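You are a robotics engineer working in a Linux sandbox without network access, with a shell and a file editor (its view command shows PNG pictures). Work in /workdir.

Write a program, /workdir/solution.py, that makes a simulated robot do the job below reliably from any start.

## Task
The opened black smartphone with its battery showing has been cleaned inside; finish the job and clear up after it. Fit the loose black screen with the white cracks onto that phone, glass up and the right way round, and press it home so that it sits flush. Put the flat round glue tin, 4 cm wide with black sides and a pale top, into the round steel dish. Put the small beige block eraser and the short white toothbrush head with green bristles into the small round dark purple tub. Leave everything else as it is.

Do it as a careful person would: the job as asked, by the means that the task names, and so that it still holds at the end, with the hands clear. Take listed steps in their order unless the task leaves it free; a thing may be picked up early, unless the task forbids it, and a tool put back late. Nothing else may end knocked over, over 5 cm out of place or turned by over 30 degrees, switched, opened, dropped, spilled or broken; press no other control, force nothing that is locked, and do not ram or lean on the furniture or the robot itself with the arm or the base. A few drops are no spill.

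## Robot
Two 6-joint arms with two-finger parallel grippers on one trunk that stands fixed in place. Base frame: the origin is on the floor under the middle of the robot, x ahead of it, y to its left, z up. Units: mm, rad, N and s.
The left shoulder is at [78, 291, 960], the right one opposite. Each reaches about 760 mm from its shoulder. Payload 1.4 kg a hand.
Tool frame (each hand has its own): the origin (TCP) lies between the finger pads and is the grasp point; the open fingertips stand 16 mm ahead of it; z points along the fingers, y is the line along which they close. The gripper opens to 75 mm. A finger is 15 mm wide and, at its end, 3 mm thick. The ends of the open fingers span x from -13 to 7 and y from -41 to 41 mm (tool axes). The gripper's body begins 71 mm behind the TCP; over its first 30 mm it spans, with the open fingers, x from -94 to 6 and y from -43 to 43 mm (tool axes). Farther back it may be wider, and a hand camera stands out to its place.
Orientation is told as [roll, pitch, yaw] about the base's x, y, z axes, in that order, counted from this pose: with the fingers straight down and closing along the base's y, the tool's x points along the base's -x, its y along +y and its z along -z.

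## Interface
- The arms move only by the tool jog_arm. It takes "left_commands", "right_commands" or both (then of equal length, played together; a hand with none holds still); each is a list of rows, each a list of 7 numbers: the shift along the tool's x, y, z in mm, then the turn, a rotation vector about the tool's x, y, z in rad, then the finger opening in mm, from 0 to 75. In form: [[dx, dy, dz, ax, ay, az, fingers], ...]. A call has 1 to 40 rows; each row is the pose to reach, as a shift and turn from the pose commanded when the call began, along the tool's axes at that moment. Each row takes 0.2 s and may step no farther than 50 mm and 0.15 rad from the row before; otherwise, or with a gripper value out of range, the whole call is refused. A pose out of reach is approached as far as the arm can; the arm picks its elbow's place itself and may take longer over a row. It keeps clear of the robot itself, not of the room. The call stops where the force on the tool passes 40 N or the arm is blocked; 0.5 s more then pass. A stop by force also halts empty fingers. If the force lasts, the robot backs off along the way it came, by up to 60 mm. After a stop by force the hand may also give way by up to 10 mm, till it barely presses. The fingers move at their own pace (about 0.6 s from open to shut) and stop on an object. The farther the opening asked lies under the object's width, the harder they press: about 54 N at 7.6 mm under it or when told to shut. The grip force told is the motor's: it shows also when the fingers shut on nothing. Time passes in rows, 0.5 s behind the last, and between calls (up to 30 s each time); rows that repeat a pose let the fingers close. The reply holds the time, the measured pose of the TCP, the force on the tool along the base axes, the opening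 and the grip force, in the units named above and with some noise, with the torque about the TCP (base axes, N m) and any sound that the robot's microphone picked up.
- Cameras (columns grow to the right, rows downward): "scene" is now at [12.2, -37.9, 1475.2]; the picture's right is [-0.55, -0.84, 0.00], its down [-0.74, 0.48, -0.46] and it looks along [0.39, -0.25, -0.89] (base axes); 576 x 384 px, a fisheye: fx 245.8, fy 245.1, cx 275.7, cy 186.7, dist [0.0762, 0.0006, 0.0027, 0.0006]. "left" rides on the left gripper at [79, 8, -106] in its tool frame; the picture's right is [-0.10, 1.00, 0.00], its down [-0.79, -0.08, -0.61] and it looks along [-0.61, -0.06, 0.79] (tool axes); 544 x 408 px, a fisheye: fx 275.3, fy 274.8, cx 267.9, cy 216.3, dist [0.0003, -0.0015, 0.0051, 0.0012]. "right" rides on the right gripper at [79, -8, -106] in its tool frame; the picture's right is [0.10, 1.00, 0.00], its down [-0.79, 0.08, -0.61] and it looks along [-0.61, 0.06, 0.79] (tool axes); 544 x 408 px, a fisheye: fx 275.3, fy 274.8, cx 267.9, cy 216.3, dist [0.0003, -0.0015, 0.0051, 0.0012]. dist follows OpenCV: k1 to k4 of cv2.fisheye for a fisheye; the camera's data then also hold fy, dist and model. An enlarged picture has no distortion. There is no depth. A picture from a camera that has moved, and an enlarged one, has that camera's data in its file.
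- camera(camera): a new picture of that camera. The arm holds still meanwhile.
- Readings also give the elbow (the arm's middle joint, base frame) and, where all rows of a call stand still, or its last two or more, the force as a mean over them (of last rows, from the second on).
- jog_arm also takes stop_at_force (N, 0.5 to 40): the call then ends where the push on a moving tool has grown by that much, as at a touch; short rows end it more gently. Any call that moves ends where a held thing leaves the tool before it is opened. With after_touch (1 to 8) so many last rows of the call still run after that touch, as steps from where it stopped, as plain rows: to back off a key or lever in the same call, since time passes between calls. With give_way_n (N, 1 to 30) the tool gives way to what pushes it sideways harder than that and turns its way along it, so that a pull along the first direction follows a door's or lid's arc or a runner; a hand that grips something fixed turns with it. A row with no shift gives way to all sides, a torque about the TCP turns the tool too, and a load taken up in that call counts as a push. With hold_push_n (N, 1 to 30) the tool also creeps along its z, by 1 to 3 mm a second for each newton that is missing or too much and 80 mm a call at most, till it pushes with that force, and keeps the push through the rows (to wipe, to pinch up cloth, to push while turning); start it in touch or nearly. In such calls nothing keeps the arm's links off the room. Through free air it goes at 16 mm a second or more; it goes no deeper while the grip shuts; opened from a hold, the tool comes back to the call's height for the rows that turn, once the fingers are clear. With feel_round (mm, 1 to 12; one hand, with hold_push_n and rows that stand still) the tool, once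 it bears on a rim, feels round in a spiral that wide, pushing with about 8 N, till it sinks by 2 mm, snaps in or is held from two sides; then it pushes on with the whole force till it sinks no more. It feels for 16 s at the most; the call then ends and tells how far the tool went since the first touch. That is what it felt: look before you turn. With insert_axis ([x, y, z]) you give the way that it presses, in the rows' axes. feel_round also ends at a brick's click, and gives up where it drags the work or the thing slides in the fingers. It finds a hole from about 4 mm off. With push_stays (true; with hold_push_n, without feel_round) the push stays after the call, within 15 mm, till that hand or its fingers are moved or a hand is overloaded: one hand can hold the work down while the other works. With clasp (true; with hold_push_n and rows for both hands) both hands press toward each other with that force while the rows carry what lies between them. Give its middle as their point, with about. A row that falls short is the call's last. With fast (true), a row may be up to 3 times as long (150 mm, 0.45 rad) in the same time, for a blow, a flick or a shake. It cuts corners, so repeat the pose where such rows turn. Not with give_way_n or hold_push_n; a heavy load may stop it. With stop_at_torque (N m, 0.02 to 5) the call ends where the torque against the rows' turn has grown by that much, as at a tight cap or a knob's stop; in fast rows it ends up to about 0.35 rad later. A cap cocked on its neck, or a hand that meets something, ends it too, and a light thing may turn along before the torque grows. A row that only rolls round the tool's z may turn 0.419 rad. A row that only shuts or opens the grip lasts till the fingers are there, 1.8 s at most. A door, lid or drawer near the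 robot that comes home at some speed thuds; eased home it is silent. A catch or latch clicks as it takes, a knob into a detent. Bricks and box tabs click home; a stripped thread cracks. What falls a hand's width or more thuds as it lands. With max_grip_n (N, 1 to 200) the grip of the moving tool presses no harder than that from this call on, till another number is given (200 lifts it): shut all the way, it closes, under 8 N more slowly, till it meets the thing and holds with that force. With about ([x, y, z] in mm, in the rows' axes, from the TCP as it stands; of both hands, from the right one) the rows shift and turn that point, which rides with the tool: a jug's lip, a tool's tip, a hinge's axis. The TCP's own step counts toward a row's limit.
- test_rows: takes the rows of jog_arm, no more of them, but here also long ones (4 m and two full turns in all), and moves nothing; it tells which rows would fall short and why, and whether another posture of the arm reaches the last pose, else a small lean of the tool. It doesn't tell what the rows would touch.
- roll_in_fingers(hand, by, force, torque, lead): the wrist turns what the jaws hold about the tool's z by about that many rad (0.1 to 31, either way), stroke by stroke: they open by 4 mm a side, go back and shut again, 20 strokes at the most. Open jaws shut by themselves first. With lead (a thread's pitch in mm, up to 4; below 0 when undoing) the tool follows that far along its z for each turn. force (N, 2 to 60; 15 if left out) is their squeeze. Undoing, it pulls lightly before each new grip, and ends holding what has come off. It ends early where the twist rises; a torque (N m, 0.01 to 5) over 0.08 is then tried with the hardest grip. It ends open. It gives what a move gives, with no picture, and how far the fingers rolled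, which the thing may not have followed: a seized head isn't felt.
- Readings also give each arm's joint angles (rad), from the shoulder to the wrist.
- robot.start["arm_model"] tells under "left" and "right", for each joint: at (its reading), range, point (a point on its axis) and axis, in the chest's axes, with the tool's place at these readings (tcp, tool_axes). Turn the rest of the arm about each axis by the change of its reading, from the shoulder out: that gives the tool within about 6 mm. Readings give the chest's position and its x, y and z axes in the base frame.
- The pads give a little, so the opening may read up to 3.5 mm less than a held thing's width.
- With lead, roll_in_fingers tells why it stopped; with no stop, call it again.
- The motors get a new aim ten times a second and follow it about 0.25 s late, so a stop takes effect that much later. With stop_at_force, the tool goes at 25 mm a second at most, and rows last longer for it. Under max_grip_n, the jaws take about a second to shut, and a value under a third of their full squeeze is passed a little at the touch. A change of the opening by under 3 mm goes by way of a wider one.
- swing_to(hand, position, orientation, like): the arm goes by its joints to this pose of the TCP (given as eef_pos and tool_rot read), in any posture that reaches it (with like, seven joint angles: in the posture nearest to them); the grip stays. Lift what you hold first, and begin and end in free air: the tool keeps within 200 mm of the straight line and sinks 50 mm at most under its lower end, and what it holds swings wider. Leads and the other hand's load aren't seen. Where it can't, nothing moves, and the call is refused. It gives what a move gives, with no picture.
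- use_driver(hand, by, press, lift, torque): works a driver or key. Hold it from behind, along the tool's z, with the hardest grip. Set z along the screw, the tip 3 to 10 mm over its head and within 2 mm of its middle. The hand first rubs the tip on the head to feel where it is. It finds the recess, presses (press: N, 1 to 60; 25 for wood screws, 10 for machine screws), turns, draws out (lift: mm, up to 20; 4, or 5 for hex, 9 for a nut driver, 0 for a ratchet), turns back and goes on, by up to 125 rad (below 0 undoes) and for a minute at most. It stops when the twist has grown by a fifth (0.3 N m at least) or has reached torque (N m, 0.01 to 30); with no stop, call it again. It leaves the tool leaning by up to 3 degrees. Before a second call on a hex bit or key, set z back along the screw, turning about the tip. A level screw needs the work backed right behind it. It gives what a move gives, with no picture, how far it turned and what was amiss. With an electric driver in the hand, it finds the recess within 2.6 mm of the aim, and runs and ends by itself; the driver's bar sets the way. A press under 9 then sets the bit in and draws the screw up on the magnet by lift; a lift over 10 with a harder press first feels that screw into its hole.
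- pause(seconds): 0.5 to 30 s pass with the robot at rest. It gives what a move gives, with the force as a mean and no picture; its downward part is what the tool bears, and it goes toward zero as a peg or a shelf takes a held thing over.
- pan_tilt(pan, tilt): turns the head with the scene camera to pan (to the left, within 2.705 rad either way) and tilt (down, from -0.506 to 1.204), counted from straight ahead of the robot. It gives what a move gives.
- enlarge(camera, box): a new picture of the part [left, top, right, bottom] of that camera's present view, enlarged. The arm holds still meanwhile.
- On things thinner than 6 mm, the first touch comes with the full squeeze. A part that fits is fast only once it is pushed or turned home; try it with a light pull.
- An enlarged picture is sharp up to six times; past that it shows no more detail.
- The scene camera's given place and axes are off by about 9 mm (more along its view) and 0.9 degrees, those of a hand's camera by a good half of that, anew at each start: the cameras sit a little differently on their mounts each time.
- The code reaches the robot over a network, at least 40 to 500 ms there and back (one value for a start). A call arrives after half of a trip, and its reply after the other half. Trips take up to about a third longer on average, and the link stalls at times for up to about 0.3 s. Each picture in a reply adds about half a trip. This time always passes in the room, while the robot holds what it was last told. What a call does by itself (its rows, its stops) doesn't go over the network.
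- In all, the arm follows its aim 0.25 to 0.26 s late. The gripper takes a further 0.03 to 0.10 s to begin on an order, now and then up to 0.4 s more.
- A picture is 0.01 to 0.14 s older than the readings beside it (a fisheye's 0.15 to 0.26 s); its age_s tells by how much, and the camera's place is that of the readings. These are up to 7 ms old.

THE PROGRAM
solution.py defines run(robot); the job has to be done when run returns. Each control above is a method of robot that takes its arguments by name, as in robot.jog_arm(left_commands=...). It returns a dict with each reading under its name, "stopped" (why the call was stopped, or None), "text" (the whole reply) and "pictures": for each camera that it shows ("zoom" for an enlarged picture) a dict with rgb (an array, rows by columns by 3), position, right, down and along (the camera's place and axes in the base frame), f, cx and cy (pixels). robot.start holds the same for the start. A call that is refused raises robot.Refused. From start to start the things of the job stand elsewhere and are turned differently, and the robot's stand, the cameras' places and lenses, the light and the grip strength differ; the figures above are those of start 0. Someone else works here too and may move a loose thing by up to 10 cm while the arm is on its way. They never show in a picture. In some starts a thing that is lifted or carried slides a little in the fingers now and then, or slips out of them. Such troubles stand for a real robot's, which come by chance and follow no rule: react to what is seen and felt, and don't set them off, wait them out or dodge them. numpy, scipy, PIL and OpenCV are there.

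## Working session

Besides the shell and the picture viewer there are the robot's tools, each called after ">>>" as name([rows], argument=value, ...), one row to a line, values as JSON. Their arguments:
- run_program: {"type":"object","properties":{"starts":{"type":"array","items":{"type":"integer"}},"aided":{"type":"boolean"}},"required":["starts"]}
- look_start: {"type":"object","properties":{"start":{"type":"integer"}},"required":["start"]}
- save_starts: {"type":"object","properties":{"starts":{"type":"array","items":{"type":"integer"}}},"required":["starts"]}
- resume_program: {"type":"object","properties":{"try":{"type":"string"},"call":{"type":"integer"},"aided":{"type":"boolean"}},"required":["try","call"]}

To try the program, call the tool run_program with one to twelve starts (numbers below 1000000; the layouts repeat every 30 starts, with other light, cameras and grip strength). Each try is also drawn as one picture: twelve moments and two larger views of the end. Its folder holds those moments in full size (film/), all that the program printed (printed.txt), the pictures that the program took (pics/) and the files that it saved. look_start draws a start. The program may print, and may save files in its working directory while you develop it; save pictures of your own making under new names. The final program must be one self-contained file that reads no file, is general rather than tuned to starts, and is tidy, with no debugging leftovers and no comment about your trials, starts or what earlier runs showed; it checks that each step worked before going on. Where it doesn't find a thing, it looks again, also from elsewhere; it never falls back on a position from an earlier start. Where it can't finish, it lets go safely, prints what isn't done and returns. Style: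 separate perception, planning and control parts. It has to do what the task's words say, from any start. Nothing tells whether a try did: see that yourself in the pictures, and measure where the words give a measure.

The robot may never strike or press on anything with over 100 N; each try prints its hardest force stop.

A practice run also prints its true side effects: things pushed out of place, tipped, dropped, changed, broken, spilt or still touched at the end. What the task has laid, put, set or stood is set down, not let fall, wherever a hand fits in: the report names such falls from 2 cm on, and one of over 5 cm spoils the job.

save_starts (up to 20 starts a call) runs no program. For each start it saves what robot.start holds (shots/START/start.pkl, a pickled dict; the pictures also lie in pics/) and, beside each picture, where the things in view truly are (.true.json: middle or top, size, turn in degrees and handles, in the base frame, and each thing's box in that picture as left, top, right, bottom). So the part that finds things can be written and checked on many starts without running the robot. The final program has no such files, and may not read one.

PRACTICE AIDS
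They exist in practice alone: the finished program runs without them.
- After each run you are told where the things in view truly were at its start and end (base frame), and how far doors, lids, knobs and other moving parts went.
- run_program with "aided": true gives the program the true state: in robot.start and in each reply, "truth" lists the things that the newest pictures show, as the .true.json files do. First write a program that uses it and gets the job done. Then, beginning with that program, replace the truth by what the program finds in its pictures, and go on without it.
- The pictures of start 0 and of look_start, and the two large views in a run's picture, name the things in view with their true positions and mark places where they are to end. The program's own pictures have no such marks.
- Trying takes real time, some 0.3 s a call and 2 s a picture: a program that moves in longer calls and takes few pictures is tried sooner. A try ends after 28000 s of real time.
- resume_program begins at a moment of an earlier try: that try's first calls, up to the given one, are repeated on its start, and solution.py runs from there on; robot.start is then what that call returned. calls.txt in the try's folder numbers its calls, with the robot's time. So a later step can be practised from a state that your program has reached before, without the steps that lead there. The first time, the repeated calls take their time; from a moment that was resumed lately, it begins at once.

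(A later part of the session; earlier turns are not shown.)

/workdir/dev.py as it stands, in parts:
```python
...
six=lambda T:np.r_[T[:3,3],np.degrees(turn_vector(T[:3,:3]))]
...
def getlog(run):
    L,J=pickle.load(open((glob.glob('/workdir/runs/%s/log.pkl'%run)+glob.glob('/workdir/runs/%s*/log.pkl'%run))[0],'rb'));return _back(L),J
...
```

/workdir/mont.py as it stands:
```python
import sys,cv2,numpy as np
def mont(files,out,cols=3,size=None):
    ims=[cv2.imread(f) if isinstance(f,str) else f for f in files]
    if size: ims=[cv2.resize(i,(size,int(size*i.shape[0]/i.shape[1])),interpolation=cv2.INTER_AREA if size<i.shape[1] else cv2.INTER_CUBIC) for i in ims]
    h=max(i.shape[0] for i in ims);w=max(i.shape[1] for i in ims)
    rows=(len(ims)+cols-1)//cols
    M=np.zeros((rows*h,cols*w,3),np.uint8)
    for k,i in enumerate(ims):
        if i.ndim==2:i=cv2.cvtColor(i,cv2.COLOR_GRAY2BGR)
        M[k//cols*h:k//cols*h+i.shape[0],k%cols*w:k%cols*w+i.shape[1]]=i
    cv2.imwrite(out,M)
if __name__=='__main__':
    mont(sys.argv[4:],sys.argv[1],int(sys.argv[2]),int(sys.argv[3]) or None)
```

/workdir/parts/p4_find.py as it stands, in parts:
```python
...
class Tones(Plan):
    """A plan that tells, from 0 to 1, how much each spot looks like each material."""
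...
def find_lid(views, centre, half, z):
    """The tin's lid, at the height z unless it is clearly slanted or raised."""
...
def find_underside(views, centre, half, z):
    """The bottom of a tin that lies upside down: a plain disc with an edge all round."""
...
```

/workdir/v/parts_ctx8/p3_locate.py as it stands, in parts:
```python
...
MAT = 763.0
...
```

>>> run_program(starts=[5,14,7,10,2,4], aided=true)

```text
start 5: the program ran to its end; ended at 469 s after 234 calls; force stops 0; side effects: none; picture: runs/037_start5/film.png
truly, at the start (base frame, mm): cracked phone middle [459.0, 6.0, 766.0], turned -93.0 degrees; UV glue tin middle [465.0, 145.0, 768.0], turned -90.0 degrees; screw dish top [658.0, 85.0, 784.0], turned -90.0 degrees; rubber eraser middle [581.0, -5.0, 773.0], turned -90.0 degrees; screw tub middle [390.0, 135.0, 779.0], turned 178.0 degrees; toothbrush head middle [523.0, 144.0, 769.0], turned -43.0 degrees; cracked screen middle [383.0, 10.0, 765.0], turned -92.0 degrees; steel spatula middle [408.0, -154.0, 765.0], turned 54.0 degrees; black tweezers arm middle [446.0, -149.0, 767.0], turned to 3.0 degrees (shut 3.0, open 0.0); glue crumb middle [397.0, -219.0, 764.0], turned -90.0 degrees; black tweezers middle [453.0, -145.0, 764.0], turned 29.0 degrees; phone battery middle [458.0, -4.0, 766.0], turned -93.0 degrees; tape wad middle [391.0, 342.0, 761.0], turned -90.0 degrees; glue syringe plunger middle [467.0, -158.0, 766.0], slid to 0.0 (shut 0.0, open 19.0); backlight panel middle [476.0, 275.0, 761.0], turned -177.0 degrees; flux syringe plunger middle [437.0, -240.0, 766.0], slid to 0.0 (shut 0.0, open 19.0)
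truly, at the end (base frame, mm): cracked phone middle [459.0, 6.0, 766.0], turned -93.0 degrees; UV glue tin middle [637.0, 89.0, 790.0], turned -110.0 degrees; screw dish top [658.0, 85.0, 784.0], turned -90.0 degrees; rubber eraser middle [386.0, 134.0, 771.0], turned -165.0 degrees; screw tub middle [390.0, 137.0, 779.0], turned 180.0 degrees; toothbrush head middle [392.0, 143.0, 785.0], turned -27.0 degrees; data plug middle [391.0, -281.0, 768.0], turned 165.0 degrees; abrasive pad middle [408.0, -313.0, 767.0], turned -91.0 degrees; laminator lid middle [486.0, 502.0, 861.0], turned to -0.0 degrees (shut 0.0, open 100.0); glue crumb middle [397.0, -219.0, 764.0], turned -90.0 degrees; contact strip middle [388.0, 329.0, 760.0], turned -90.0 degrees; contact strip middle [394.0, 327.0, 760.0], turned -90.0 degrees; tape wad middle [391.0, 342.0, 761.0], turned -90.0 degrees; flux syringe plunger middle [437.0, -240.0, 766.0], slid to 0.0 (shut 0.0, open 19.0); steel tweezers arm middle [463.0, -258.0, 767.0], turned to 3.0 degrees (shut 3.0, open 0.0); steel tweezers middle [469.0, -256.0, 764.0], turned 16.0 degrees
truly, parts that move: black tweezers arm turns from 3 (shut) to 0 (open) degrees: 3 at the start, 3 to 3 on the way, 3 at the end; glue syringe plunger slides from 0 (shut) to 19 (open) mm: 0 at the start, 0 to 0 on the way, 0 at the end; flux syringe plunger slides from 0 (shut) to 19 (open) mm: 0 at the start, 0 to 0 on the way, 0 at the end; laminator power switch turns from -12 (shut) to 12 (open) degrees: -12 at the start, -12 to -12 on the way, -12 at the end; laminator lid turns from 0 (shut) to 100 (open) degrees: -0 at the start, -0 to -0 on the way, -0 at the end; laminator start button slides from 0 (shut) to 2 (open) mm: -0 at the start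, -0 to -0 on the way, -0 at the end; steel tweezers arm turns from 3 (shut) to 0 (open) degrees: 3 at the start, 3 to 3 on the way, 3 at the end
Starting over: dropped tin
Starting over: the tin has moved
Starting over: dropped eraser
Starting over: dropped brush
The job is done.

start 14: the program ran to its end; ended at 519 s after 263 calls; force stops 0; side effects: none; picture: runs/037_start14/film.png
truly, at the start (base frame, mm): cracked phone middle [459.0, -44.0, 766.0], turned -93.0 degrees; UV glue tin middle [465.0, 95.0, 768.0], turned -90.0 degrees; screw dish top [658.0, 35.0, 784.0], turned -90.0 degrees; rubber eraser middle [581.0, -55.0, 773.0], turned -90.0 degrees; screw tub middle [392.0, 87.0, 780.0], turned 85.0 degrees; toothbrush head middle [523.0, 94.0, 769.0], turned -43.0 degrees; data plug middle [391.0, -330.0, 768.0], turned 165.0 degrees; abrasive pad middle [408.0, -363.0, 767.0], turned -91.0 degrees; tape wad middle [391.0, 292.0, 761.0], turned -90.0 degrees; glue crumb middle [397.0, -269.0, 764.0], turned -90.0 degrees; flux syringe plunger middle [437.0, -290.0, 766.0], slid to 0.0 (shut 0.0, open 19.0); backlight panel middle [476.0, 225.0, 761.0], turned -177.0 degrees; steel tweezers arm middle [463.0, -308.0, 767.0], turned to 3.0 degrees (shut 3.0, open 0.0); steel tweezers middle [469.0, -306.0, 764.0], turned 16.0 degrees; back film middle [469.0, -346.0, 766.0], turned -90.0 degrees; flux syringe middle [474.0, -279.0, 766.0], turned -164.0 degrees
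truly, at the end (base frame, mm): cracked phone middle [459.0, -44.0, 766.0], turned -93.0 degrees; UV glue tin middle [643.0, 28.0, 790.0], turned -105.0 degrees; screw dish top [658.0, 35.0, 784.0], turned -90.0 degrees; rubber eraser middle [385.0, 78.0, 771.0], turned -51.0 degrees; screw tub middle [391.0, 85.0, 779.0], turned 85.0 degrees; toothbrush head middle [384.0, 94.0, 789.0], turned -11.0 degrees; laminator lid middle [486.0, 452.0, 861.0], turned to -0.0 degrees (shut 0.0, open 100.0); data plug middle [391.0, -330.0, 768.0], turned 165.0 degrees; glue crumb middle [397.0, -269.0, 764.0], turned -90.0 degrees; tape wad middle [391.0, 292.0, 761.0], turned -90.0 degrees; contact strip middle [388.0, 279.0, 760.0], turned -90.0 degrees; abrasive pad middle [408.0, -363.0, 767.0], turned -91.0 degrees; contact strip middle [393.0, 277.0, 760.0], turned -90.0 degrees; flux syringe plunger middle [437.0, -290.0, 766.0], slid to 0.0 (shut 0.0, open 19.0); steel spatula middle [408.0, -204.0, 765.0], turned 54.0 degrees; steel tweezers arm middle [463.0, -308.0, 767.0], turned to 3.0 degrees (shut 3.0, open 0.0)
truly, parts that move: flux syringe plunger slides from 0 (shut) to 19 (open) mm: 0 at the start, 0 to 0 on the way, 0 at the end; steel tweezers arm turns from 3 (shut) to 0 (open) degrees: 3 at the start, 3 to 3 on the way, 3 at the end; black tweezers arm turns from 3 (shut) to 0 (open) degrees: 3 at the start, 3 to 3 on the way, 3 at the end; laminator power switch turns from -12 (shut) to 12 (open) degrees: -12 at the start, -12 to -12 on the way, -12 at the end; laminator lid turns from 0 (shut) to 100 (open) degrees: -0 at the start, -0 to -0 on the way, -0 at the end; laminator start button slides from 0 (shut) to 2 (open) mm: -0 at the start,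 -0 to -0 on the way, -0 at the end; glue syringe plunger slides from 0 (shut) to 19 (open) mm: 0 at the start, 0 to 0 on the way, 0 at the end
Starting over: stopped in row 11 (right hand): the held thing left the tool; the commanded pose is now the measured one
Starting over: dropped tin
Starting over: dropped eraser
Starting over: dropped brush
The job is done.

start 7: the program ran to its end; ended at 697 s after 271 calls; force stops 0; side effects: UV glue tin was let fall 4 cm into its place; picture: runs/037_start7/film.png
truly, at the start (base frame, mm): cracked phone middle [459.0, -94.0, 766.0], turned -93.0 degrees; UV glue tin middle [458.0, 25.0, 768.0], turned 180.0 degrees; screw dish top [658.0, -15.0, 784.0], turned -90.0 degrees; rubber eraser middle [581.0, -105.0, 773.0], turned -90.0 degrees; screw tub middle [390.0, 49.0, 780.0], turned -90.0 degrees; toothbrush head middle [523.0, 44.0, 769.0], turned -43.0 degrees; cracked screen middle [383.0, -90.0, 765.0], turned -92.0 degrees; tape wad middle [391.0, 242.0, 761.0], turned -90.0 degrees; steel spatula middle [408.0, -254.0, 765.0], turned 54.0 degrees; phone battery middle [458.0, -104.0, 766.0], turned -93.0 degrees; black tweezers arm middle [446.0, -249.0, 767.0], turned to 3.0 degrees (shut 3.0, open 0.0); backlight panel middle [476.0, 175.0, 761.0], turned -177.0 degrees; black tweezers middle [453.0, -245.0, 764.0], turned 29.0 degrees; glue crumb middle [397.0, -319.0, 764.0], turned -90.0 degrees; glue syringe plunger middle [467.0, -258.0, 766.0], slid to 0.0 (shut 0.0, open 19.0); laminator power switch middle [347.0, 375.0, 809.0], turned to -12.0 degrees (shut -12.0, open 12.0)
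truly, at the end (base frame, mm): cracked phone middle [459.0, -94.0, 766.0], turned -93.0 degrees; UV glue tin middle [557.0, 26.0, 784.0], turned -72.0 degrees; screw dish top [658.0, -15.0, 784.0], turned -90.0 degrees; rubber eraser middle [382.0, 45.0, 773.0], turned -89.0 degrees; screw tub middle [386.0, 49.0, 781.0], turned -88.0 degrees; toothbrush head middle [390.0, 49.0, 784.0], turned -122.0 degrees; laminator power switch middle [347.0, 375.0, 809.0], turned to -12.0 degrees (shut -12.0, open 12.0); laminator lid middle [486.0, 402.0, 861.0], turned to -0.0 degrees (shut 0.0, open 100.0); laminator start button middle [351.0, 420.0, 810.0], slid to -0.0 (shut 0.0, open 2.0); glue crumb middle [397.0, -319.0, 764.0], turned -90.0 degrees; vacuum laminator middle [485.0, 402.0, 806.0], turned -90.0 degrees; data plug middle [391.0, -381.0, 768.0], turned 165.0 degrees; tape wad middle [391.0, 242.0, 761.0], turned -90.0 degrees; steel spatula middle [408.0, -254.0, 765.0], turned 54.0 degrees; contact strip middle [388.0, 229.0, 760.0], turned -90.0 degrees; flux syringe plunger middle [437.0, -340.0, 766.0], slid to 0.0 (shut 0.0, open 19.0)
truly, parts that move: black tweezers arm turns from 3 (shut) to 0 (open) degrees: 3 at the start, 3 to 3 on the way, 3 at the end; glue syringe plunger slides from 0 (shut) to 19 (open) mm: 0 at the start, 0 to 0 on the way, 0 at the end; laminator power switch turns from -12 (shut) to 12 (open) degrees: -12 at the start, -12 to -12 on the way, -12 at the end; flux syringe plunger slides from 0 (shut) to 19 (open) mm: 0 at the start, 0 to 0 on the way, 0 at the end; laminator lid turns from 0 (shut) to 100 (open) degrees: -0 at the start, -0 to -0 on the way, -0 at the end; laminator start button slides from 0 (shut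) to 2 (open) mm: -0 at the start, -0 to -0 on the way, -0 at the end; three key slides from 0 (shut) to 1 (open) mm: -0 at the start, -0 to -0 on the way, -0 at the end; six key slides from 0 (shut) to 1 (open) mm: -0 at the start, -0 to -0 on the way, -0 at the end
Starting over: dropped tin
Starting over: dropped eraser
Starting over: dropped brush
Starting over: something is in the way
Starting over: something is in the way
Not done: the tin is not in the dish

start 10: the program ran to its end; ended at 724 s after 309 calls; force stops 0; side effects: UV glue tin was let fall 4 cm into its place; picture: runs/037_start10/film.png
truly, at the start (base frame, mm): cracked phone middle [459.0, -94.0, 766.0], turned -93.0 degrees; UV glue tin middle [465.0, 45.0, 768.0], turned -90.0 degrees; screw dish top [658.0, -15.0, 784.0], turned -90.0 degrees; rubber eraser middle [581.0, -105.0, 773.0], turned -90.0 degrees; screw tub middle [380.0, 44.0, 781.0], turned -8.0 degrees; toothbrush head middle [523.0, 44.0, 769.0], turned -43.0 degrees; cracked screen middle [383.0, -90.0, 765.0], turned -92.0 degrees; tape wad middle [391.0, 242.0, 761.0], turned -90.0 degrees; steel spatula middle [408.0, -254.0, 765.0], turned 54.0 degrees; phone battery middle [458.0, -104.0, 766.0], turned -93.0 degrees; black tweezers arm middle [446.0, -249.0, 767.0], turned to 3.0 degrees (shut 3.0, open 0.0); backlight panel middle [476.0, 175.0, 761.0], turned -177.0 degrees; black tweezers middle [453.0, -245.0, 764.0], turned 29.0 degrees; glue crumb middle [397.0, -319.0, 764.0], turned -90.0 degrees; glue syringe plunger middle [467.0, -258.0, 766.0], slid to 0.0 (shut 0.0, open 19.0); laminator power switch middle [347.0, 375.0, 809.0], turned to -12.0 degrees (shut -12.0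, open 12.0)
truly, at the end (base frame, mm): cracked phone middle [459.0, -94.0, 766.0], turned -93.0 degrees; UV glue tin middle [558.0, 3.0, 770.0], turned -136.0 degrees; screw dish top [658.0, -15.0, 784.0], turned -90.0 degrees; rubber eraser middle [382.0, 45.0, 773.0], turned -61.0 degrees; screw tub middle [380.0, 44.0, 781.0], turned -8.0 degrees; toothbrush head middle [376.0, 49.0, 784.0], turned -56.0 degrees; laminator power switch middle [347.0, 375.0, 809.0], turned to -12.0 degrees (shut -12.0, open 12.0); laminator lid middle [486.0, 402.0, 861.0], turned to -0.0 degrees (shut 0.0, open 100.0); laminator start button middle [351.0, 420.0, 810.0], slid to -0.0 (shut 0.0, open 2.0); vacuum laminator middle [485.0, 402.0, 806.0], turned -90.0 degrees; tape wad middle [391.0, 242.0, 761.0], turned -90.0 degrees; contact strip middle [388.0, 229.0, 760.0], turned -90.0 degrees; glue crumb middle [397.0, -319.0, 764.0], turned -90.0 degrees; data plug middle [391.0, -381.0, 768.0], turned 165.0 degrees; steel spatula middle [408.0, -254.0, 765.0], turned 54.0 degrees; flux syringe plunger middle [437.0, -340.0, 766.0], slid to 0.0 (shut 0.0, open 19.0)
truly, parts that move: black tweezers arm turns from 3 (shut) to 0 (open) degrees: 3 at the start, 3 to 3 on the way, 3 at the end; glue syringe plunger slides from 0 (shut) to 19 (open) mm: 0 at the start, 0 to 0 on the way, 0 at the end; laminator power switch turns from -12 (shut) to 12 (open) degrees: -12 at the start, -12 to -12 on the way, -12 at the end; flux syringe plunger slides from 0 (shut) to 19 (open) mm: 0 at the start, 0 to 0 on the way, 0 at the end; laminator lid turns from 0 (shut) to 100 (open) degrees: -0 at the start, -0 to -0 on the way, -0 at the end; laminator start button slides from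 0 (shut) to 2 (open) mm: -0 at the start, -0 to -0 on the way, -0 at the end; three key slides from 0 (shut) to 1 (open) mm: -0 at the start, -0 to -0 on the way, -0 at the end; six key slides from 0 (shut) to 1 (open) mm: -0 at the start, -0 to -0 on the way, -0 at the end
Starting over: stopped in row 11 (right hand): the held thing left the tool; the commanded pose is now the measured one
Starting over: dropped tin
Starting over: the tin is not where it was
Starting over: dropped eraser
Starting over: dropped brush
Starting over: the brush is not where it was
Starting over: the brush is not where it was
Not done: the tin is not in the dish

start 2: the program ran to its end; ended at 431 s after 226 calls; force stops 0; side effects: none; picture: runs/037_start2/film.png
truly, at the start (base frame, mm): cracked phone middle [409.0, -44.0, 766.0], turned -93.0 degrees; UV glue tin middle [415.0, 95.0, 768.0], turned -90.0 degrees; screw dish top [608.0, 35.0, 784.0], turned -90.0 degrees; rubber eraser middle [531.0, -55.0, 773.0], turned -90.0 degrees; screw tub middle [339.0, 86.0, 780.0], turned -176.0 degrees; toothbrush head middle [473.0, 94.0, 769.0], turned -43.0 degrees; tape wad middle [341.0, 292.0, 761.0], turned -90.0 degrees; backlight panel middle [426.0, 225.0, 761.0], turned -177.0 degrees; cracked screen middle [333.0, -40.0, 765.0], turned -92.0 degrees; charging port flex middle [484.0, 116.0, 766.0], turned -118.0 degrees; steel spatula middle [358.0, -204.0, 765.0], turned 54.0 degrees; phone battery middle [408.0, -54.0, 766.0], turned -93.0 degrees; laminator power switch middle [297.0, 425.0, 809.0], turned to -12.0 degrees (shut -12.0, open 12.0); black tweezers arm middle [396.0, -199.0, 767.0], turned to 3.0 degrees (shut 3.0, open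 0.0); black tweezers middle [403.0, -195.0, 764.0], turned 29.0 degrees; glue syringe plunger middle [417.0, -208.0, 766.0], slid to 0.0 (shut 0.0, open 19.0)
truly, at the end (base frame, mm): cracked phone middle [409.0, -44.0, 766.0], turned -93.0 degrees; UV glue tin middle [596.0, 30.0, 790.0], turned -104.0 degrees; screw dish top [608.0, 35.0, 784.0], turned -90.0 degrees; rubber eraser middle [341.0, 87.0, 772.0], turned -67.0 degrees; screw tub middle [339.0, 86.0, 780.0], turned -176.0 degrees; toothbrush head middle [327.0, 85.0, 781.0], turned -110.0 degrees; laminator lid middle [436.0, 452.0, 861.0], turned to -0.0 degrees (shut 0.0, open 100.0); data plug middle [341.0, -331.0, 768.0], turned 165.0 degrees; glue crumb middle [347.0, -269.0, 764.0], turned -90.0 degrees; abrasive pad middle [358.0, -363.0, 767.0], turned -91.0 degrees; flux syringe plunger middle [387.0, -290.0, 766.0], slid to 0.0 (shut 0.0, open 19.0); steel tweezers arm middle [413.0, -308.0, 767.0], turned to 3.0 degrees (shut 3.0, open 0.0); steel spatula middle [358.0, -204.0, 765.0], turned 54.0 degrees; tape wad middle [341.0, 292.0, 761.0], turned -90.0 degrees; flux syringe middle [424.0, -279.0, 766.0], turned -164.0 degrees; steel tweezers middle [419.0, -306.0, 764.0], turned 16.0 degrees
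truly, parts that move: laminator power switch turns from -12 (shut) to 12 (open) degrees: -12 at the start, -12 to -12 on the way, -12 at the end; black tweezers arm turns from 3 (shut) to 0 (open) degrees: 3 at the start, 3 to 3 on the way, 3 at the end; glue syringe plunger slides from 0 (shut) to 19 (open) mm: 0 at the start, 0 to 0 on the way, 0 at the end; flux syringe plunger slides from 0 (shut) to 19 (open) mm: 0 at the start, 0 to 0 on the way, 0 at the end; laminator lid turns from 0 (shut) to 100 (open) degrees: -0 at the start, -0 to -0 on the way, -0 at the end; laminator start button slides from 0 (shut) to 2 (open) mm: -0 at the start, -0 to -0 on the way, -0 at the end; steel tweezers arm turns from 3 (shut) to 0 (open) degrees: 3 at the start, 3 to 3 on the way, 3 at the end; spray pump slides from 0 (shut) to 6 (open) mm: -0 at the start, -0 to -0 on the way, -0 at the end
Starting over: dropped tin
Starting over: dropped eraser
Starting over: dropped brush
The job is done.

start 4: the program ran to its end; ended at 526 s after 244 calls; force stops 0; side effects: none; picture: runs/037_start4/film.png
truly, at the start (base frame, mm): cracked phone middle [459.0, -94.0, 766.0], turned -93.0 degrees; UV glue tin middle [465.0, 45.0, 768.0], turned -90.0 degrees; screw dish top [658.0, -15.0, 784.0], turned -90.0 degrees; rubber eraser middle [581.0, -105.0, 773.0], turned -90.0 degrees; screw tub middle [383.0, 35.0, 780.0], turned -91.0 degrees; toothbrush head middle [523.0, 44.0, 769.0], turned -43.0 degrees; cracked screen middle [383.0, -90.0, 765.0], turned -92.0 degrees; steel spatula middle [408.0, -254.0, 765.0], turned 54.0 degrees; phone battery middle [458.0, -104.0, 766.0], turned -93.0 degrees; black tweezers arm middle [446.0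, -249.0, 767.0], turned to 3.0 degrees (shut 3.0, open 0.0); black tweezers middle [453.0, -245.0, 764.0], turned 29.0 degrees; glue crumb middle [397.0, -319.0, 764.0], turned -90.0 degrees; glue syringe plunger middle [467.0, -258.0, 766.0], slid to 0.0 (shut 0.0, open 19.0); tape wad middle [391.0, 242.0, 761.0], turned -90.0 degrees; glue syringe middle [499.0, -239.0, 766.0], turned -150.0 degrees; flux syringe plunger middle [437.0, -340.0, 766.0], slid to 0.0 (shut 0.0, open 19.0)
truly, at the end (base frame, mm): cracked phone middle [460.0, -95.0, 766.0], turned -93.0 degrees; UV glue tin middle [636.0, -27.0, 790.0], turned -104.0 degrees; screw dish top [658.0, -15.0, 784.0], turned -90.0 degrees; rubber eraser middle [381.0, 43.0, 772.0], turned -123.0 degrees; screw tub middle [381.0, 37.0, 780.0], turned -92.0 degrees; toothbrush head middle [378.0, 45.0, 783.0], turned -42.0 degrees; laminator lid middle [486.0, 402.0, 861.0], turned to -0.0 degrees (shut 0.0, open 100.0); vacuum laminator middle [485.0, 402.0, 806.0], turned -90.0 degrees; glue crumb middle [397.0, -319.0, 764.0], turned -90.0 degrees; tape wad middle [391.0, 242.0, 761.0], turned -90.0 degrees; data plug middle [391.0, -381.0, 768.0], turned 165.0 degrees; contact strip middle [388.0, 229.0, 760.0], turned -90.0 degrees; contact strip middle [394.0, 227.0, 760.0], turned -90.0 degrees; steel spatula middle [408.0, -254.0, 765.0], turned 54.0 degrees; flux syringe plunger middle [437.0, -340.0, 766.0], slid to 0.0 (shut 0.0, open 19.0); abrasive pad middle [408.0, -413.0, 767.0], turned -91.0 degrees
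truly, parts that move: black tweezers arm turns from 3 (shut) to 0 (open) degrees: 3 at the start, 3 to 3 on the way, 3 at the end; glue syringe plunger slides from 0 (shut) to 19 (open) mm: 0 at the start, 0 to 0 on the way, 0 at the end; flux syringe plunger slides from 0 (shut) to 19 (open) mm: 0 at the start, 0 to 0 on the way, 0 at the end; laminator power switch turns from -12 (shut) to 12 (open) degrees: -12 at the start, -12 to -12 on the way, -12 at the end; laminator lid turns from 0 (shut) to 100 (open) degrees: -0 at the start, -0 to -0 on the way, -0 at the end; laminator start button slides from 0 (shut) to 2 (open) mm: -0 at the start, -0 to -0 on the way, -0 at the end; three key slides from 0 (shut) to 1 (open) mm: -0 at the start, -0 to -0 on the way, -0 at the end; six key slides from 0 (shut) to 1 (open) mm: -0 at the start, -0 to -0 on the way, -0 at the end
Starting over: dropped tin
Starting over: dropped eraser
Starting over: the fingers missed the eraser
Starting over: dropped brush
The job is done.
```

```bash
cd /workdir && for s in 7 10; do echo == $s; grep -vE '^(locate|  cal|see|  scores|calib|changed|bare)' runs/037_start$s/say.txt | cut -c1-260 | head -60; done
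```

```text
== 7
SURVEY phone [447 -81 770  87] screen [372 -77 766  88] tin [447  38 774   0] eraser [572 -93 772   0] brush [509  59 766 -42] tub [379  62 797   0] dish [643  -2 812   0]
PLAN screen ('right', 0.0) [371.7 -77.3 766.3   0.    0.   88.4] [447.  -80.8 770.    0.1  -0.1  86.7]
on glass [ 0.3  0.5 -0.9]
closing at [0.8 1.4 3.5] phone=([459, -94, 766], -93, 0, [763, 770]) screen=([383, -90, 765], -92, 1, [763, 767])
width 69.3
held [  0.5  -0.5 -12.9   0.2  -0.4   0.2] phone=([459, -94, 766], -93, 0, [763, 770]) screen=([457, -101, 780], -93, 1, [777, 783])
down phone=([459, -94, 766], -93, 0, [763, 770]) screen=([459, -94, 776], -93, 0, [774, 777])
laid phone=([459, -94, 766], -93, 0, [763, 770]) screen=([459, -94, 771], -93, 0, [770, 772])
!! 134.3 None ['heard: snap']
pressed 1 [-0.8 -1.5  2.6] [-4.9, -2.5, 3.3] phone=([459, -94, 766], -93, 0, [763, 770]) screen=([459, -94, 771], -93, 0, [770, 772])
SURVEY screen [448 -81 772  87] tin [447  38 774   0] eraser [572 -93 772   0] brush [509  59 766 -44] tub [379  62 797   0] dish [643  -2 812   0]
PLAN tin ('right', np.float64(1.91), 0.78, 0)
sight tin d [1.3 1.9 0.1] mis 2.9
close [ 0.  -0.3  0. ]
at grip [ 0.1 -0.8 -0.5] toe [449.5  39.1 765.9] tin=([458, 25, 768], 180, 0, [763, 774])
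width 40.7 tin=([459, 25, 769], 180, 0, [763, 774])
DROP tin [557.3  12.6 827.2]
LANDED tin=([557, 26, 784], -70, 95, [755, 813])
HALTED dropped tin
SURVEY screen [448 -81 772  87] eraser [572 -93 772   0] brush [509  59 766 -44] tub [379  62 797   0] dish [643  -2 812   0]
SURVEY screen [448 -81 772  87] eraser [572 -93 772   0] brush [509  59 766 -44] tub [379  62 797   0] dish [643  -2 812   0]
SURVEY screen [448 -81 772  87] eraser [572 -93 772   0] brush [509  59 766 -44] tub [379  62 797   0] dish [643  -2 812   0]
SURVEY screen [448 -81 772  87] eraser [572 -93 772   0] brush [509  59 766 -44] tub [379  62 797   0] dish [643  -2 812   0]
SURVEY screen [448 -81 772  87] eraser [572 -93 772   0] brush [509  59 766 -44] tub [379  62 797   0] dish [643  -2 812   0]
SURVEY screen [448 -81 772  87] eraser [572 -93 772   0] brush [509  59 766 -44] tub [379  62 797   0] dish [643  -2 812   0]
SURVEY screen [448 -81 772  87] eraser [572 -93 772   0] brush [509  59 766 -44] tub [379  62 797   0] dish [643  -2 812   0]
SURVEY screen [448 -81 772  87] eraser [572 -93 772   0] brush [509  59 766 -44] tub [379  62 797   0] dish [643  -2 812   0]
PLAN eraser ('right', np.float64(0.37), 0.6, 0)
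sight eraser d [-3.7  0.8  5. ] mis 0.3
close [-0.3 -0.2  0. ]
at grip [ 0.8 -0.3  0.1] toe [563.9 -93.1 771.4] eraser=([581, -105, 773], -90, 7, [767, 779])
width 24.0 eraser=([586, -102, 773], -68, 7, [767, 780])
DROP eraser [462.6  -1.6 786. ]
LANDED eraser=([478, -12, 774], -55, 31, [761, 787])
HALTED dropped eraser
SURVEY screen [448 -81 772  87] eraser [470   1 772   0] brush [509  59 766 -44] tub [379  62 797   0] dish [643  -2 812   0]
PLAN eraser ('right', np.float64(1.42), 0.2, 0)
sight eraser d [-5.1 -1.   6.2] mis 3.4
close [ 1.1 -0.4  0. ]
at grip [-0.1 -0.4  0.9] toe [463.3   0.2 772.4] eraser=([478, -12, 774], -55, 31, [761, 787])
width 25.3 eraser=([476, -11, 774], -53, 31, [762, 787])
carried [373.8  61.3 810.7] eraser=([387, 47, 811], -88, 22, [801, 822])
holder tub [-0.3  2.4  0. ]
lowered [-1.1 -0.3 -1. ] [375.5  63.6 789.5] low 782.977964712174 eraser=([389, 49, 791], -88, 22, [780, 801]) tub=([390, 49, 780], -90, 2, [763, 797])
let go eraser=([386, 45, 773], -91, 2, [768, 778]) tub=([390, 49, 780], -90, 2, [763, 797])
SURVEY screen [448 -81 772  87] eraser [378  58 772   0] brush [509  59 766 -44] tub [379  62 797   0] dish [643  -2 812   0]
PLAN brush ('left', 0, 0.5, 0)
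sight brush d [-0.6 -1.2  2.5] mis 0.6
close [0.7 0.9 0. ]
at grip [-0.6  0.2  0.7] toe [508.4  59.5 765.1] brush=([523, 44, 769], -43, 0, [763, 776])
width 5.3 brush=([524, 43, 769], -42, 1, [763, 776])
DROP brush [427.3  64.9 811.9]
LANDED brush=([444, 63, 771], -66, 3, [763, 778])
HALTED dropped brush
SURVEY screen [448 -81 772  87] eraser [378  58 772   0] brush [432  80 766 -68] tub [379  62 797   0] dish [643  -2 812   0]
PLAN brush ('left', 0, 0.78, 0)
sight brush d [ 1.1 -4.8  2.2] mis 2.1
close [-0.2 -2.3  0. ]
slow settle 2 [5.7 5.9 0.5]
HALTED something is in the way
== 10
SURVEY phone [439 -90 770  87] screen [363 -87 766  89] tin [445  48 774   0] eraser [ 564 -102  772    0] brush [500  49 766 -42] tub [360  47 797   0] dish [635 -11 812   0]
PLAN screen ('right', 0.0) [363.2 -86.7 766.3   0.    0.   88.6] [438.8 -90.1 770.   -0.    0.   86.9]
on glass [ 0.3  0.2 -0.7]
closing at [0.7 1.6 3.2] phone=([459, -94, 766], -93, 0, [763, 770]) screen=([383, -90, 765], -92, 1, [763, 767])
width 69.3
!! 97.3 stopped in row 11 (right hand): the held thing left the tool; the commanded pose is now the measured one ['stopped in row 11 (right hand): the held thing left the tool; the commanded pose is now the measured one']
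HALTED stopped in row 11 (right hand): the held thing left the tool; the commanded pose is now the measured one
SURVEY tin [445  48 774   0] eraser [ 564 -102  772    0] brush [500  49 766 -42] tub [360  47 797   0] dish [635 -11 812   0]
PLAN screen ('right', 0.0) [438.3 -89.4 772.    0.    0.   87. ] [439.3 -91.4 770.    0.    0.   87.3]
slow settle 2 [1.3 2.2 3.1]
on glass [-1.3 -1.8 -3.3]
closing at [-0.7 -1.4  4.1] phone=([459, -94, 766], -93, 0, [763, 770]) screen=([457, -103, 771], -93, 1, [769, 773])
width 69.3
held [ -0.2  -0.2 -14.1   1.2   2.    0.3] phone=([459, -94, 766], -93, 0, [763, 770]) screen=([458, -104, 780], -94, 1, [778, 783])
down phone=([459, -94, 766], -93, 0, [763, 770]) screen=([460, -93, 777], -93, 1, [775, 780])
laid phone=([459, -94, 766], -93, 0, [763, 770]) screen=([460, -93, 771], -93, 0, [770, 772])
!! 197.0 None ['heard: snap']
pressed 1 [ 0.6 -0.5  3.7] [0.1, -0.3, 3.6] phone=([459, -94, 766], -93, 0, [763, 770]) screen=([459, -94, 771], -93, 0, [770, 772])
SURVEY screen [440 -90 772  87] tin [445  48 774   0] eraser [ 564 -102  772    0] brush [500  49 766 -42] tub [360  47 797   0] dish [635 -11 812   0]
PLAN tin ('right', np.float64(0.73), 0.5, 0)
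sight tin d [0.2 1.7 0.3] mis 2.2
close [1.  1.7 0. ]
at grip [-1.6 -0.  -1.1] toe [446.8  52.3 767.5] tin=([465, 45, 768], -90, 0, [763, 774])
width 40.8 tin=([465, 45, 769], -90, 0, [763, 774])
DROP tin [557.    5.2 829.3]
LANDED tin=([558, 3, 770], -136, 175, [762, 778])
HALTED dropped tin
SURVEY screen [440 -90 772  87] eraser [ 564 -102  772    0] brush [500  50 766 -42] tub [360  47 797   0] dish [635 -11 812   0]
SURVEY screen [440 -90 772  87] eraser [ 564 -102  772    0] brush [500  50 766 -42] tub [360  47 797   0] dish [635 -11 812   0]
SURVEY screen [440 -90 772  87] eraser [ 564 -102  772    0] brush [500  50 766 -42] tub [360  47 797   0] dish [635 -11 812   0]
SURVEY screen [440 -90 772  87] eraser [ 564 -102  772    0] brush [500  50 766 -42] tub [360  47 797   0] dish [635 -11 812   0] tin [539   6 774   0]
PLAN tin ('left', np.float64(-0.16), 0.6, 0)
HALTED the tin is not where it was
SURVEY screen [440 -90 772  87] eraser [ 564 -102  772    0] brush [500  50 766 -42] tub [360  47 797   0] dish [635 -11 812   0]
SURVEY screen [440 -90 772  87] eraser [ 564 -102  772    0] brush [500  50 766 -42] tub [360  47 797   0] dish [635 -11 812   0]
SURVEY screen [440 -90 772  87] eraser [ 564 -102  772    0] brush [500  50 766 -42] tub [360  47 797   0] dish [635 -11 812   0]
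SURVEY screen [440 -90 772  87] eraser [ 564 -102  772    0] brush [500  50 766 -42] tub [360  47 797   0] dish [635 -11 812   0]
SURVEY screen [440 -90 772  87] eraser [ 564 -102  772    0] brush [500  50 766 -42] tub [360  47 797   0] dish [635 -11 812   0]
SURVEY screen [440 -90 772  87] eraser [ 564 -102  772    0] brush [500  50 766 -42] tub [360  47 797   0] dish [635 -11 812   0]
SURVEY screen [440 -90 772  87] eraser [ 564 -102  772    0] brush [500  50 766 -42] tub [360  47 797   0] dish [635 -11 812   0]
SURVEY screen [440 -90 772  87] eraser [ 564 -102  772    0] brush [500  50 766 -42] tub [360  47 797   0] dish [635 -11 812   0]
PLAN eraser ('right', np.float64(0.37), 0.6, 0)
sight eraser d [-3.4  0.8  4.8] mis 0.3
close [-0.3  1.3 -0. ]
at grip [ 0.8 -0.1  0.2] toe [ 556.3 -100.6  771.2] eraser=([581, -105, 773], -90, 7, [767, 779])
width 26.1 eraser=([582, -105, 773], -90, 7, [767, 779])
DROP eraser [465.2 -28.5 784.8]
LANDED eraser=([487, -35, 776], -77, 0, [772, 781])
HALTED dropped eraser
SURVEY eraser [472 -32 772   0] brush [500  50 766 -42] tub [360  47 797   0] dish [635 -11 812   0]
PLAN eraser ('right', np.float64(0.56), 0.2, 0)
sight eraser d [-5.5  0.7  8.8] mis 0.6
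close [1.  0.7 0. ]
at grip [-0.2 -0.4  0.1] toe [464.6 -31.1 775.8] eraser=([487, -35, 776], -77, 0, [772, 781])
width 25.7 eraser=([487, -35, 777], -77, 0, [772, 781])
carried [359.3  48.9 809.3] eraser=([381, 42, 808], -61, 8, [802, 814])
holder tub [-0.5  6.5  0. ]
lowered [-0.8 -0.3 -1.1] [359.3  51.7 789.6] low 783.2068748810208 eraser=([382, 45, 789], -61, 8, [783, 796]) tub=([380, 44, 781], -8, 0, [765, 797])
let go eraser=([382, 45, 773], -61, 0, [769, 778]) tub=([380, 44, 781], -8, 0, [765, 797])
SURVEY screen [440 -90 772  87] eraser [365  48 772   0] brush [500  50 766 -42] tub [360  47 797   0] dish [635 -11 812   0]
```

View /workdir/runs/037_start7/film.png

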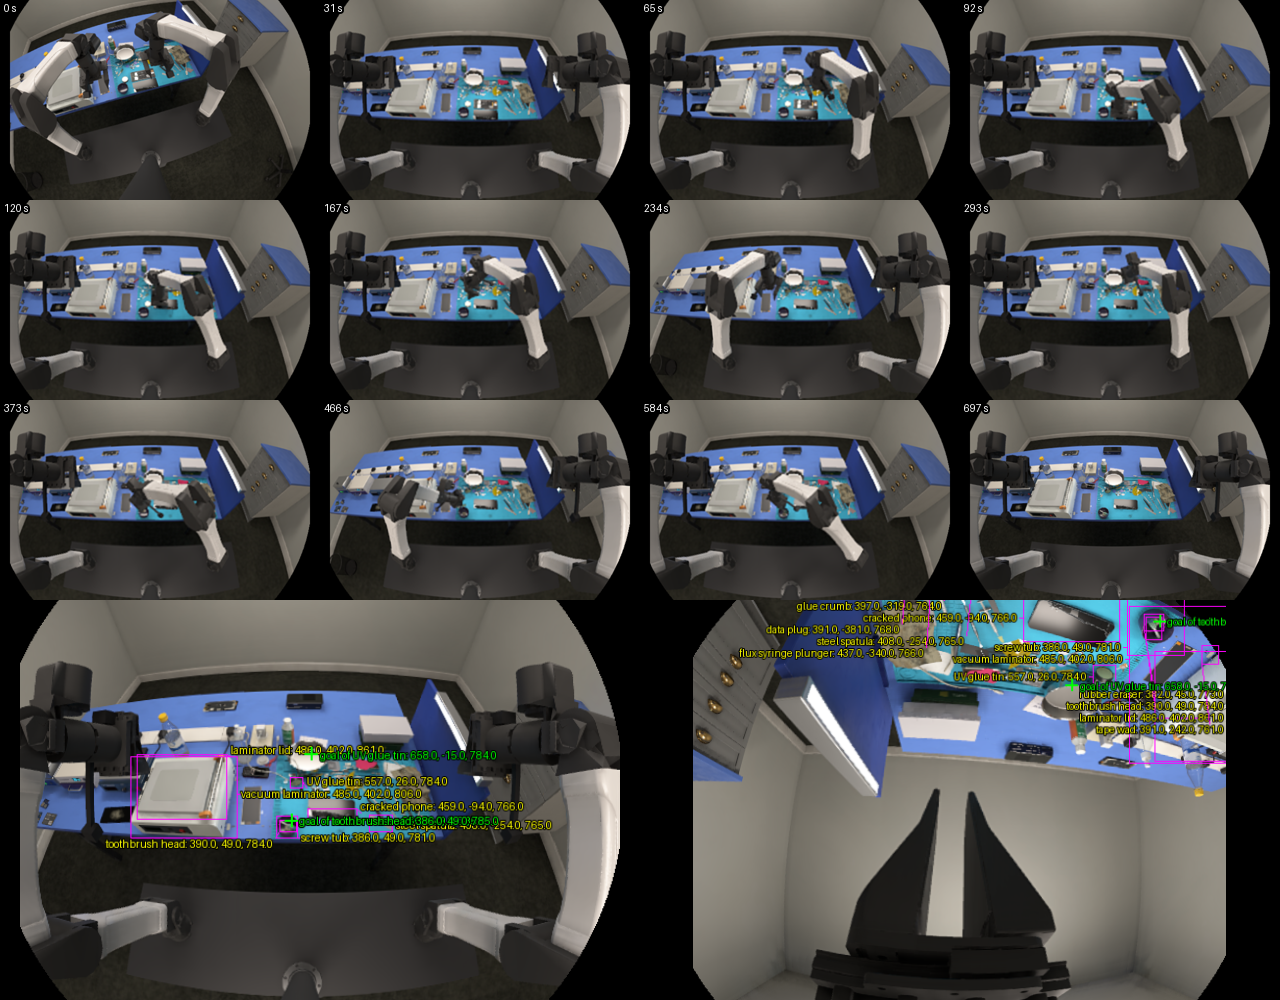

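```bash
cd /workdir && for r in 028 029 032 037; do echo $r; for d in runs/${r}_start*; do awk '/^PLAN/{n=$2} /^lowered/{for(i=1;i<=NF;i++) if($i=="low") printf "%s:%.0f ", substr(n,1,1), $(i+1)}' $d/say.txt; echo -n "| "; done; echo; done; grep -h "held thing left" runs/0[23]*/say.txt | grep '^!!' | cut -c1-70; cat > b.py <<'EOF'
from dev import *
ims=[]
for run,i,c in [('037_start10',4,(540,6)),('037_start7',3,(545,38))]:
    L,J=getlog(run)
    T=[e[1] for e in L if e[0]=='tiles']
    t=Tones(T[i],c,50,MAT+11,0.25)
    f,s=find_underside(T[i],c,40,MAT+11);print(six(f),s)
    f,s=find_lid(T[i],c,40,MAT+11);print(six(f),s)
    ims.append(np.clip(t.rgb,0,255).astype(np.uint8)[...,::-1])
    for e in L:
        if e[0]=='sight' and e[1]=='tin' and e[5] is None:
            t=Tones([e[2]],c,50,MAT+11,0.25);ims.append(np.clip(t.rgb,0,255).astype(np.uint8)[...,::-1])
            f,s=find_underside([e[2]],c,40,MAT+11);print('hand',six(f),s)
cv2.imwrite('v/m.png',np.hstack(ims))
EOF
python3 b.py
```

```text
028
t:784 e:777 b:781 | t:786 e:780 b:772 | t:786 e:773 b:775 | t:786 e:781 b:775 | t:787 e:768 b:777 | t:785 e:778 b:776 | t:784 e:779 b:775 | t:790 e:775 b:780 | 
029
t:787 e:779 b:772 | t:784 e:772 b:777 | t:785 e:772 b:777 | t:788 e:782 b:773 | t:787 e:771 b:772 | t:787 e:779 b:776 | t:787 e:772 b:775 | t:786 e:779 b:774 | t:786 e:770 b:778 | t:784 e:773 b:777 | t:786 e:782 b:776 | t:788 e:782 b:773 | 
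032
e:782 b:776 | t:784 e:783 | t:787 e:777 b:775 | t:786 e:777 | t:786 e:783 | t:786 b:772 | 
037
e:783 b:778 | t:786 e:776 b:773 | t:789 e:780 b:777 | t:786 e:781 b:773 | t:787 e:776 b:780 | e:783 b:778 | 
!! 65.4 stopped in row 10 (right hand): the held thing left the tool; 
!! 294.3 stopped in row 5 (left hand): the held thing left the tool; t
!! 73.5 stopped in row 12 (right hand): the held thing left the tool; 
!! 169.7 stopped in row 10 (right hand): the held thing left the tool;
!! 139.3 stopped in row 10 (left hand): the held thing left the tool; 
!! 209.7 stopped in row 8 (right hand): the held thing left the tool; 
!! 171.0 stopped in row 13 (left hand): the held thing left the tool; 
!! 119.1 stopped in row 7 (right hand): the held thing left the tool; 
!! 305.3 stopped in row 11 (left hand): the held thing left the tool; 
!! 105.0 stopped in row 5 (right hand): the held thing left the tool; 
!! 173.4 stopped in row 12 (left hand): the held thing left the tool; 
!! 217.8 stopped in row 20 (left hand): the held thing left the tool; 
!! 105.2 stopped in row 9 (right hand): the held thing left the tool; 
!! 165.9 stopped in row 5 (right hand): the held thing left the tool; 
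!! 97.9 stopped in row 5 (right hand): the held thing left the tool; t
!! 116.8 stopped in row 9 (right hand): the held thing left the tool; 
!! 330.7 stopped in row 12 (right hand): the held thing left the tool;
!! 186.9 stopped in row 14 (left hand): the held thing left the tool; 
!! 241.4 stopped in row 10 (left hand): the held thing left the tool; 
!! 567.7 stopped in row 9 (left hand): the held thing left the tool; t
!! 169.3 stopped in row 9 (left hand): the held thing left the tool; t
!! 98.7 stopped in row 9 (right hand): the held thing left the tool; t
!! 547.2 stopped in row 11 (left hand): the held thing left the tool; 
!! 480.9 stopped in row 6 (left hand): the held thing left the tool; t
!! 354.3 stopped in row 6 (right hand): the held thing left the tool; 
!! 97.3 stopped in row 11 (right hand): the held thing left the tool; 
!! 99.8 stopped in row 11 (right hand): the held thing left the tool; 
[537.6   6.8 774.    0.    0.    0. ] 0.3737778961658478
[532.686   8.63  777.081   7.98    2.738  -0.166] 0.15011055767536163
hand [538.4   6.8 774.    0.    0.    0. ] 0.23593389987945557
[552.2  38.8 774.    0.    0.    0. ] 0.1481732726097107
[550.958  37.1   777.531  -9.681   0.106  -0.   ] 0.032983969897031784
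```

View /workdir/v/m.png

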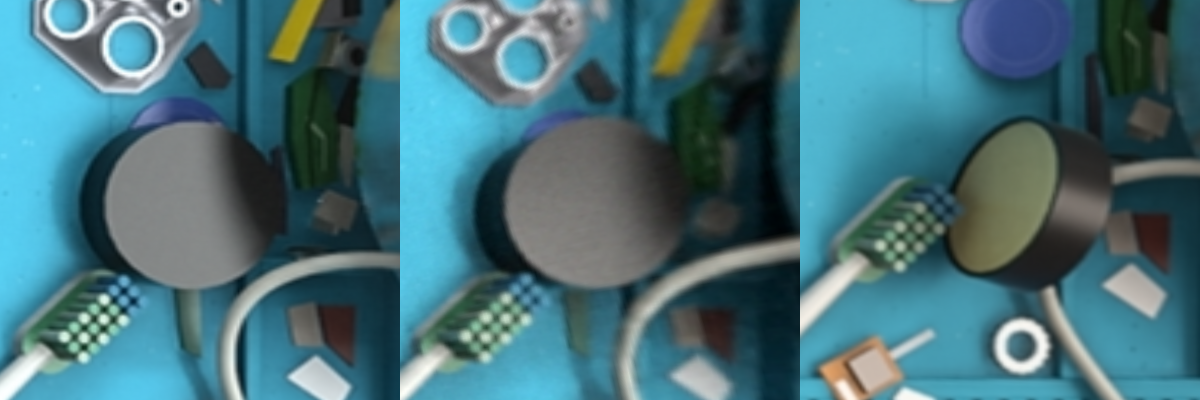

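```bash
cd /workdir && cat tplan.py; grep -h -E "^PLAN eraser" runs/0{28,29,37}*/say.txt | sort | uniq -c | sort -rn | awk '{print $4,$6}' | sort | uniq -c
```

```text
from dev import *
import multiprocessing as mp
def SAY(*a): pass
rng=np.random.default_rng(1)
CASES=[]
for run,st in (('025_start15',15),('025_start11',11),('023_start10',10),('025_start9',9)):
    L,J=getlog(run);start=pickle.load(open('shots/%d/start.pkl'%st,'rb'))
    s=Survey([k for k in L if k[0]=='tiles'][1][1])
    arms={h:Arm(start,h).adjusted(np.zeros(6),np.eye(4)) for h in('left','right')}
    CASES.append((st,s,arms))
def one(a):
    ci,ii,seed=a;rng=np.random.default_rng(seed)
    st,s,arms=CASES[ci];item=ITEMS[ii]
    s=copy.copy(s);s.things=dict(s.things)
    for done in ITEMS[:ii]: s.things.pop(done.name,None)
    ob=Obstacles(s,item.name);f=s.things[item.name]
    while True:
        if seed%2: p=f[:2,3]+rng.normal(size=2)*40
        else: p=f[:2,3]+(s.things[item.holder][:2,3]-f[:2,3])*rng.uniform(0,1)+rng.normal(size=2)*10
        g=level(*p,f[2,3],rng.uniform(-np.pi,np.pi) if item.name=='brush' else 0)
        if ob.clearance(apply(g,item.body))>0.5 and apart(g,s.things[item.holder])>RADII[item.holder]: break
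    s.things[item.name]=g;t=time.time()
    plan=plan_transfer(arms,item,s,ob,[])
    return st,item.name,six(g)[[0,1,5]].round(),plan and (plan.side,plan.grip_tilt,round(plan.merit,1)),round(float(ob.clearance(apply(g,item.body))),1),time.time()-t
with mp.Pool(2) as P: R=P.map(one,[(c,i,100*c+k) for c in range(4) for i in (2,) for k in range(30 if i==2 else 14)])
for n in("brush",):
    r=[x for x in R if x[1]==n];print(n,len(r),'none',sum(x[3] is None for x in r),'t %.1f'%np.mean([x[5] for x in r]))
    for x in r:
        if x[3] is None: print('  ',x[0],x[2],x[4])
      1 ('left', 0.35,
      2 ('left', 0.6,
      2 ('right', 0.2,
      6 ('right', 0.35,
     11 ('right', 0.5,
      2 ('right', 0.6,
      3 ('right', 0.7,
```

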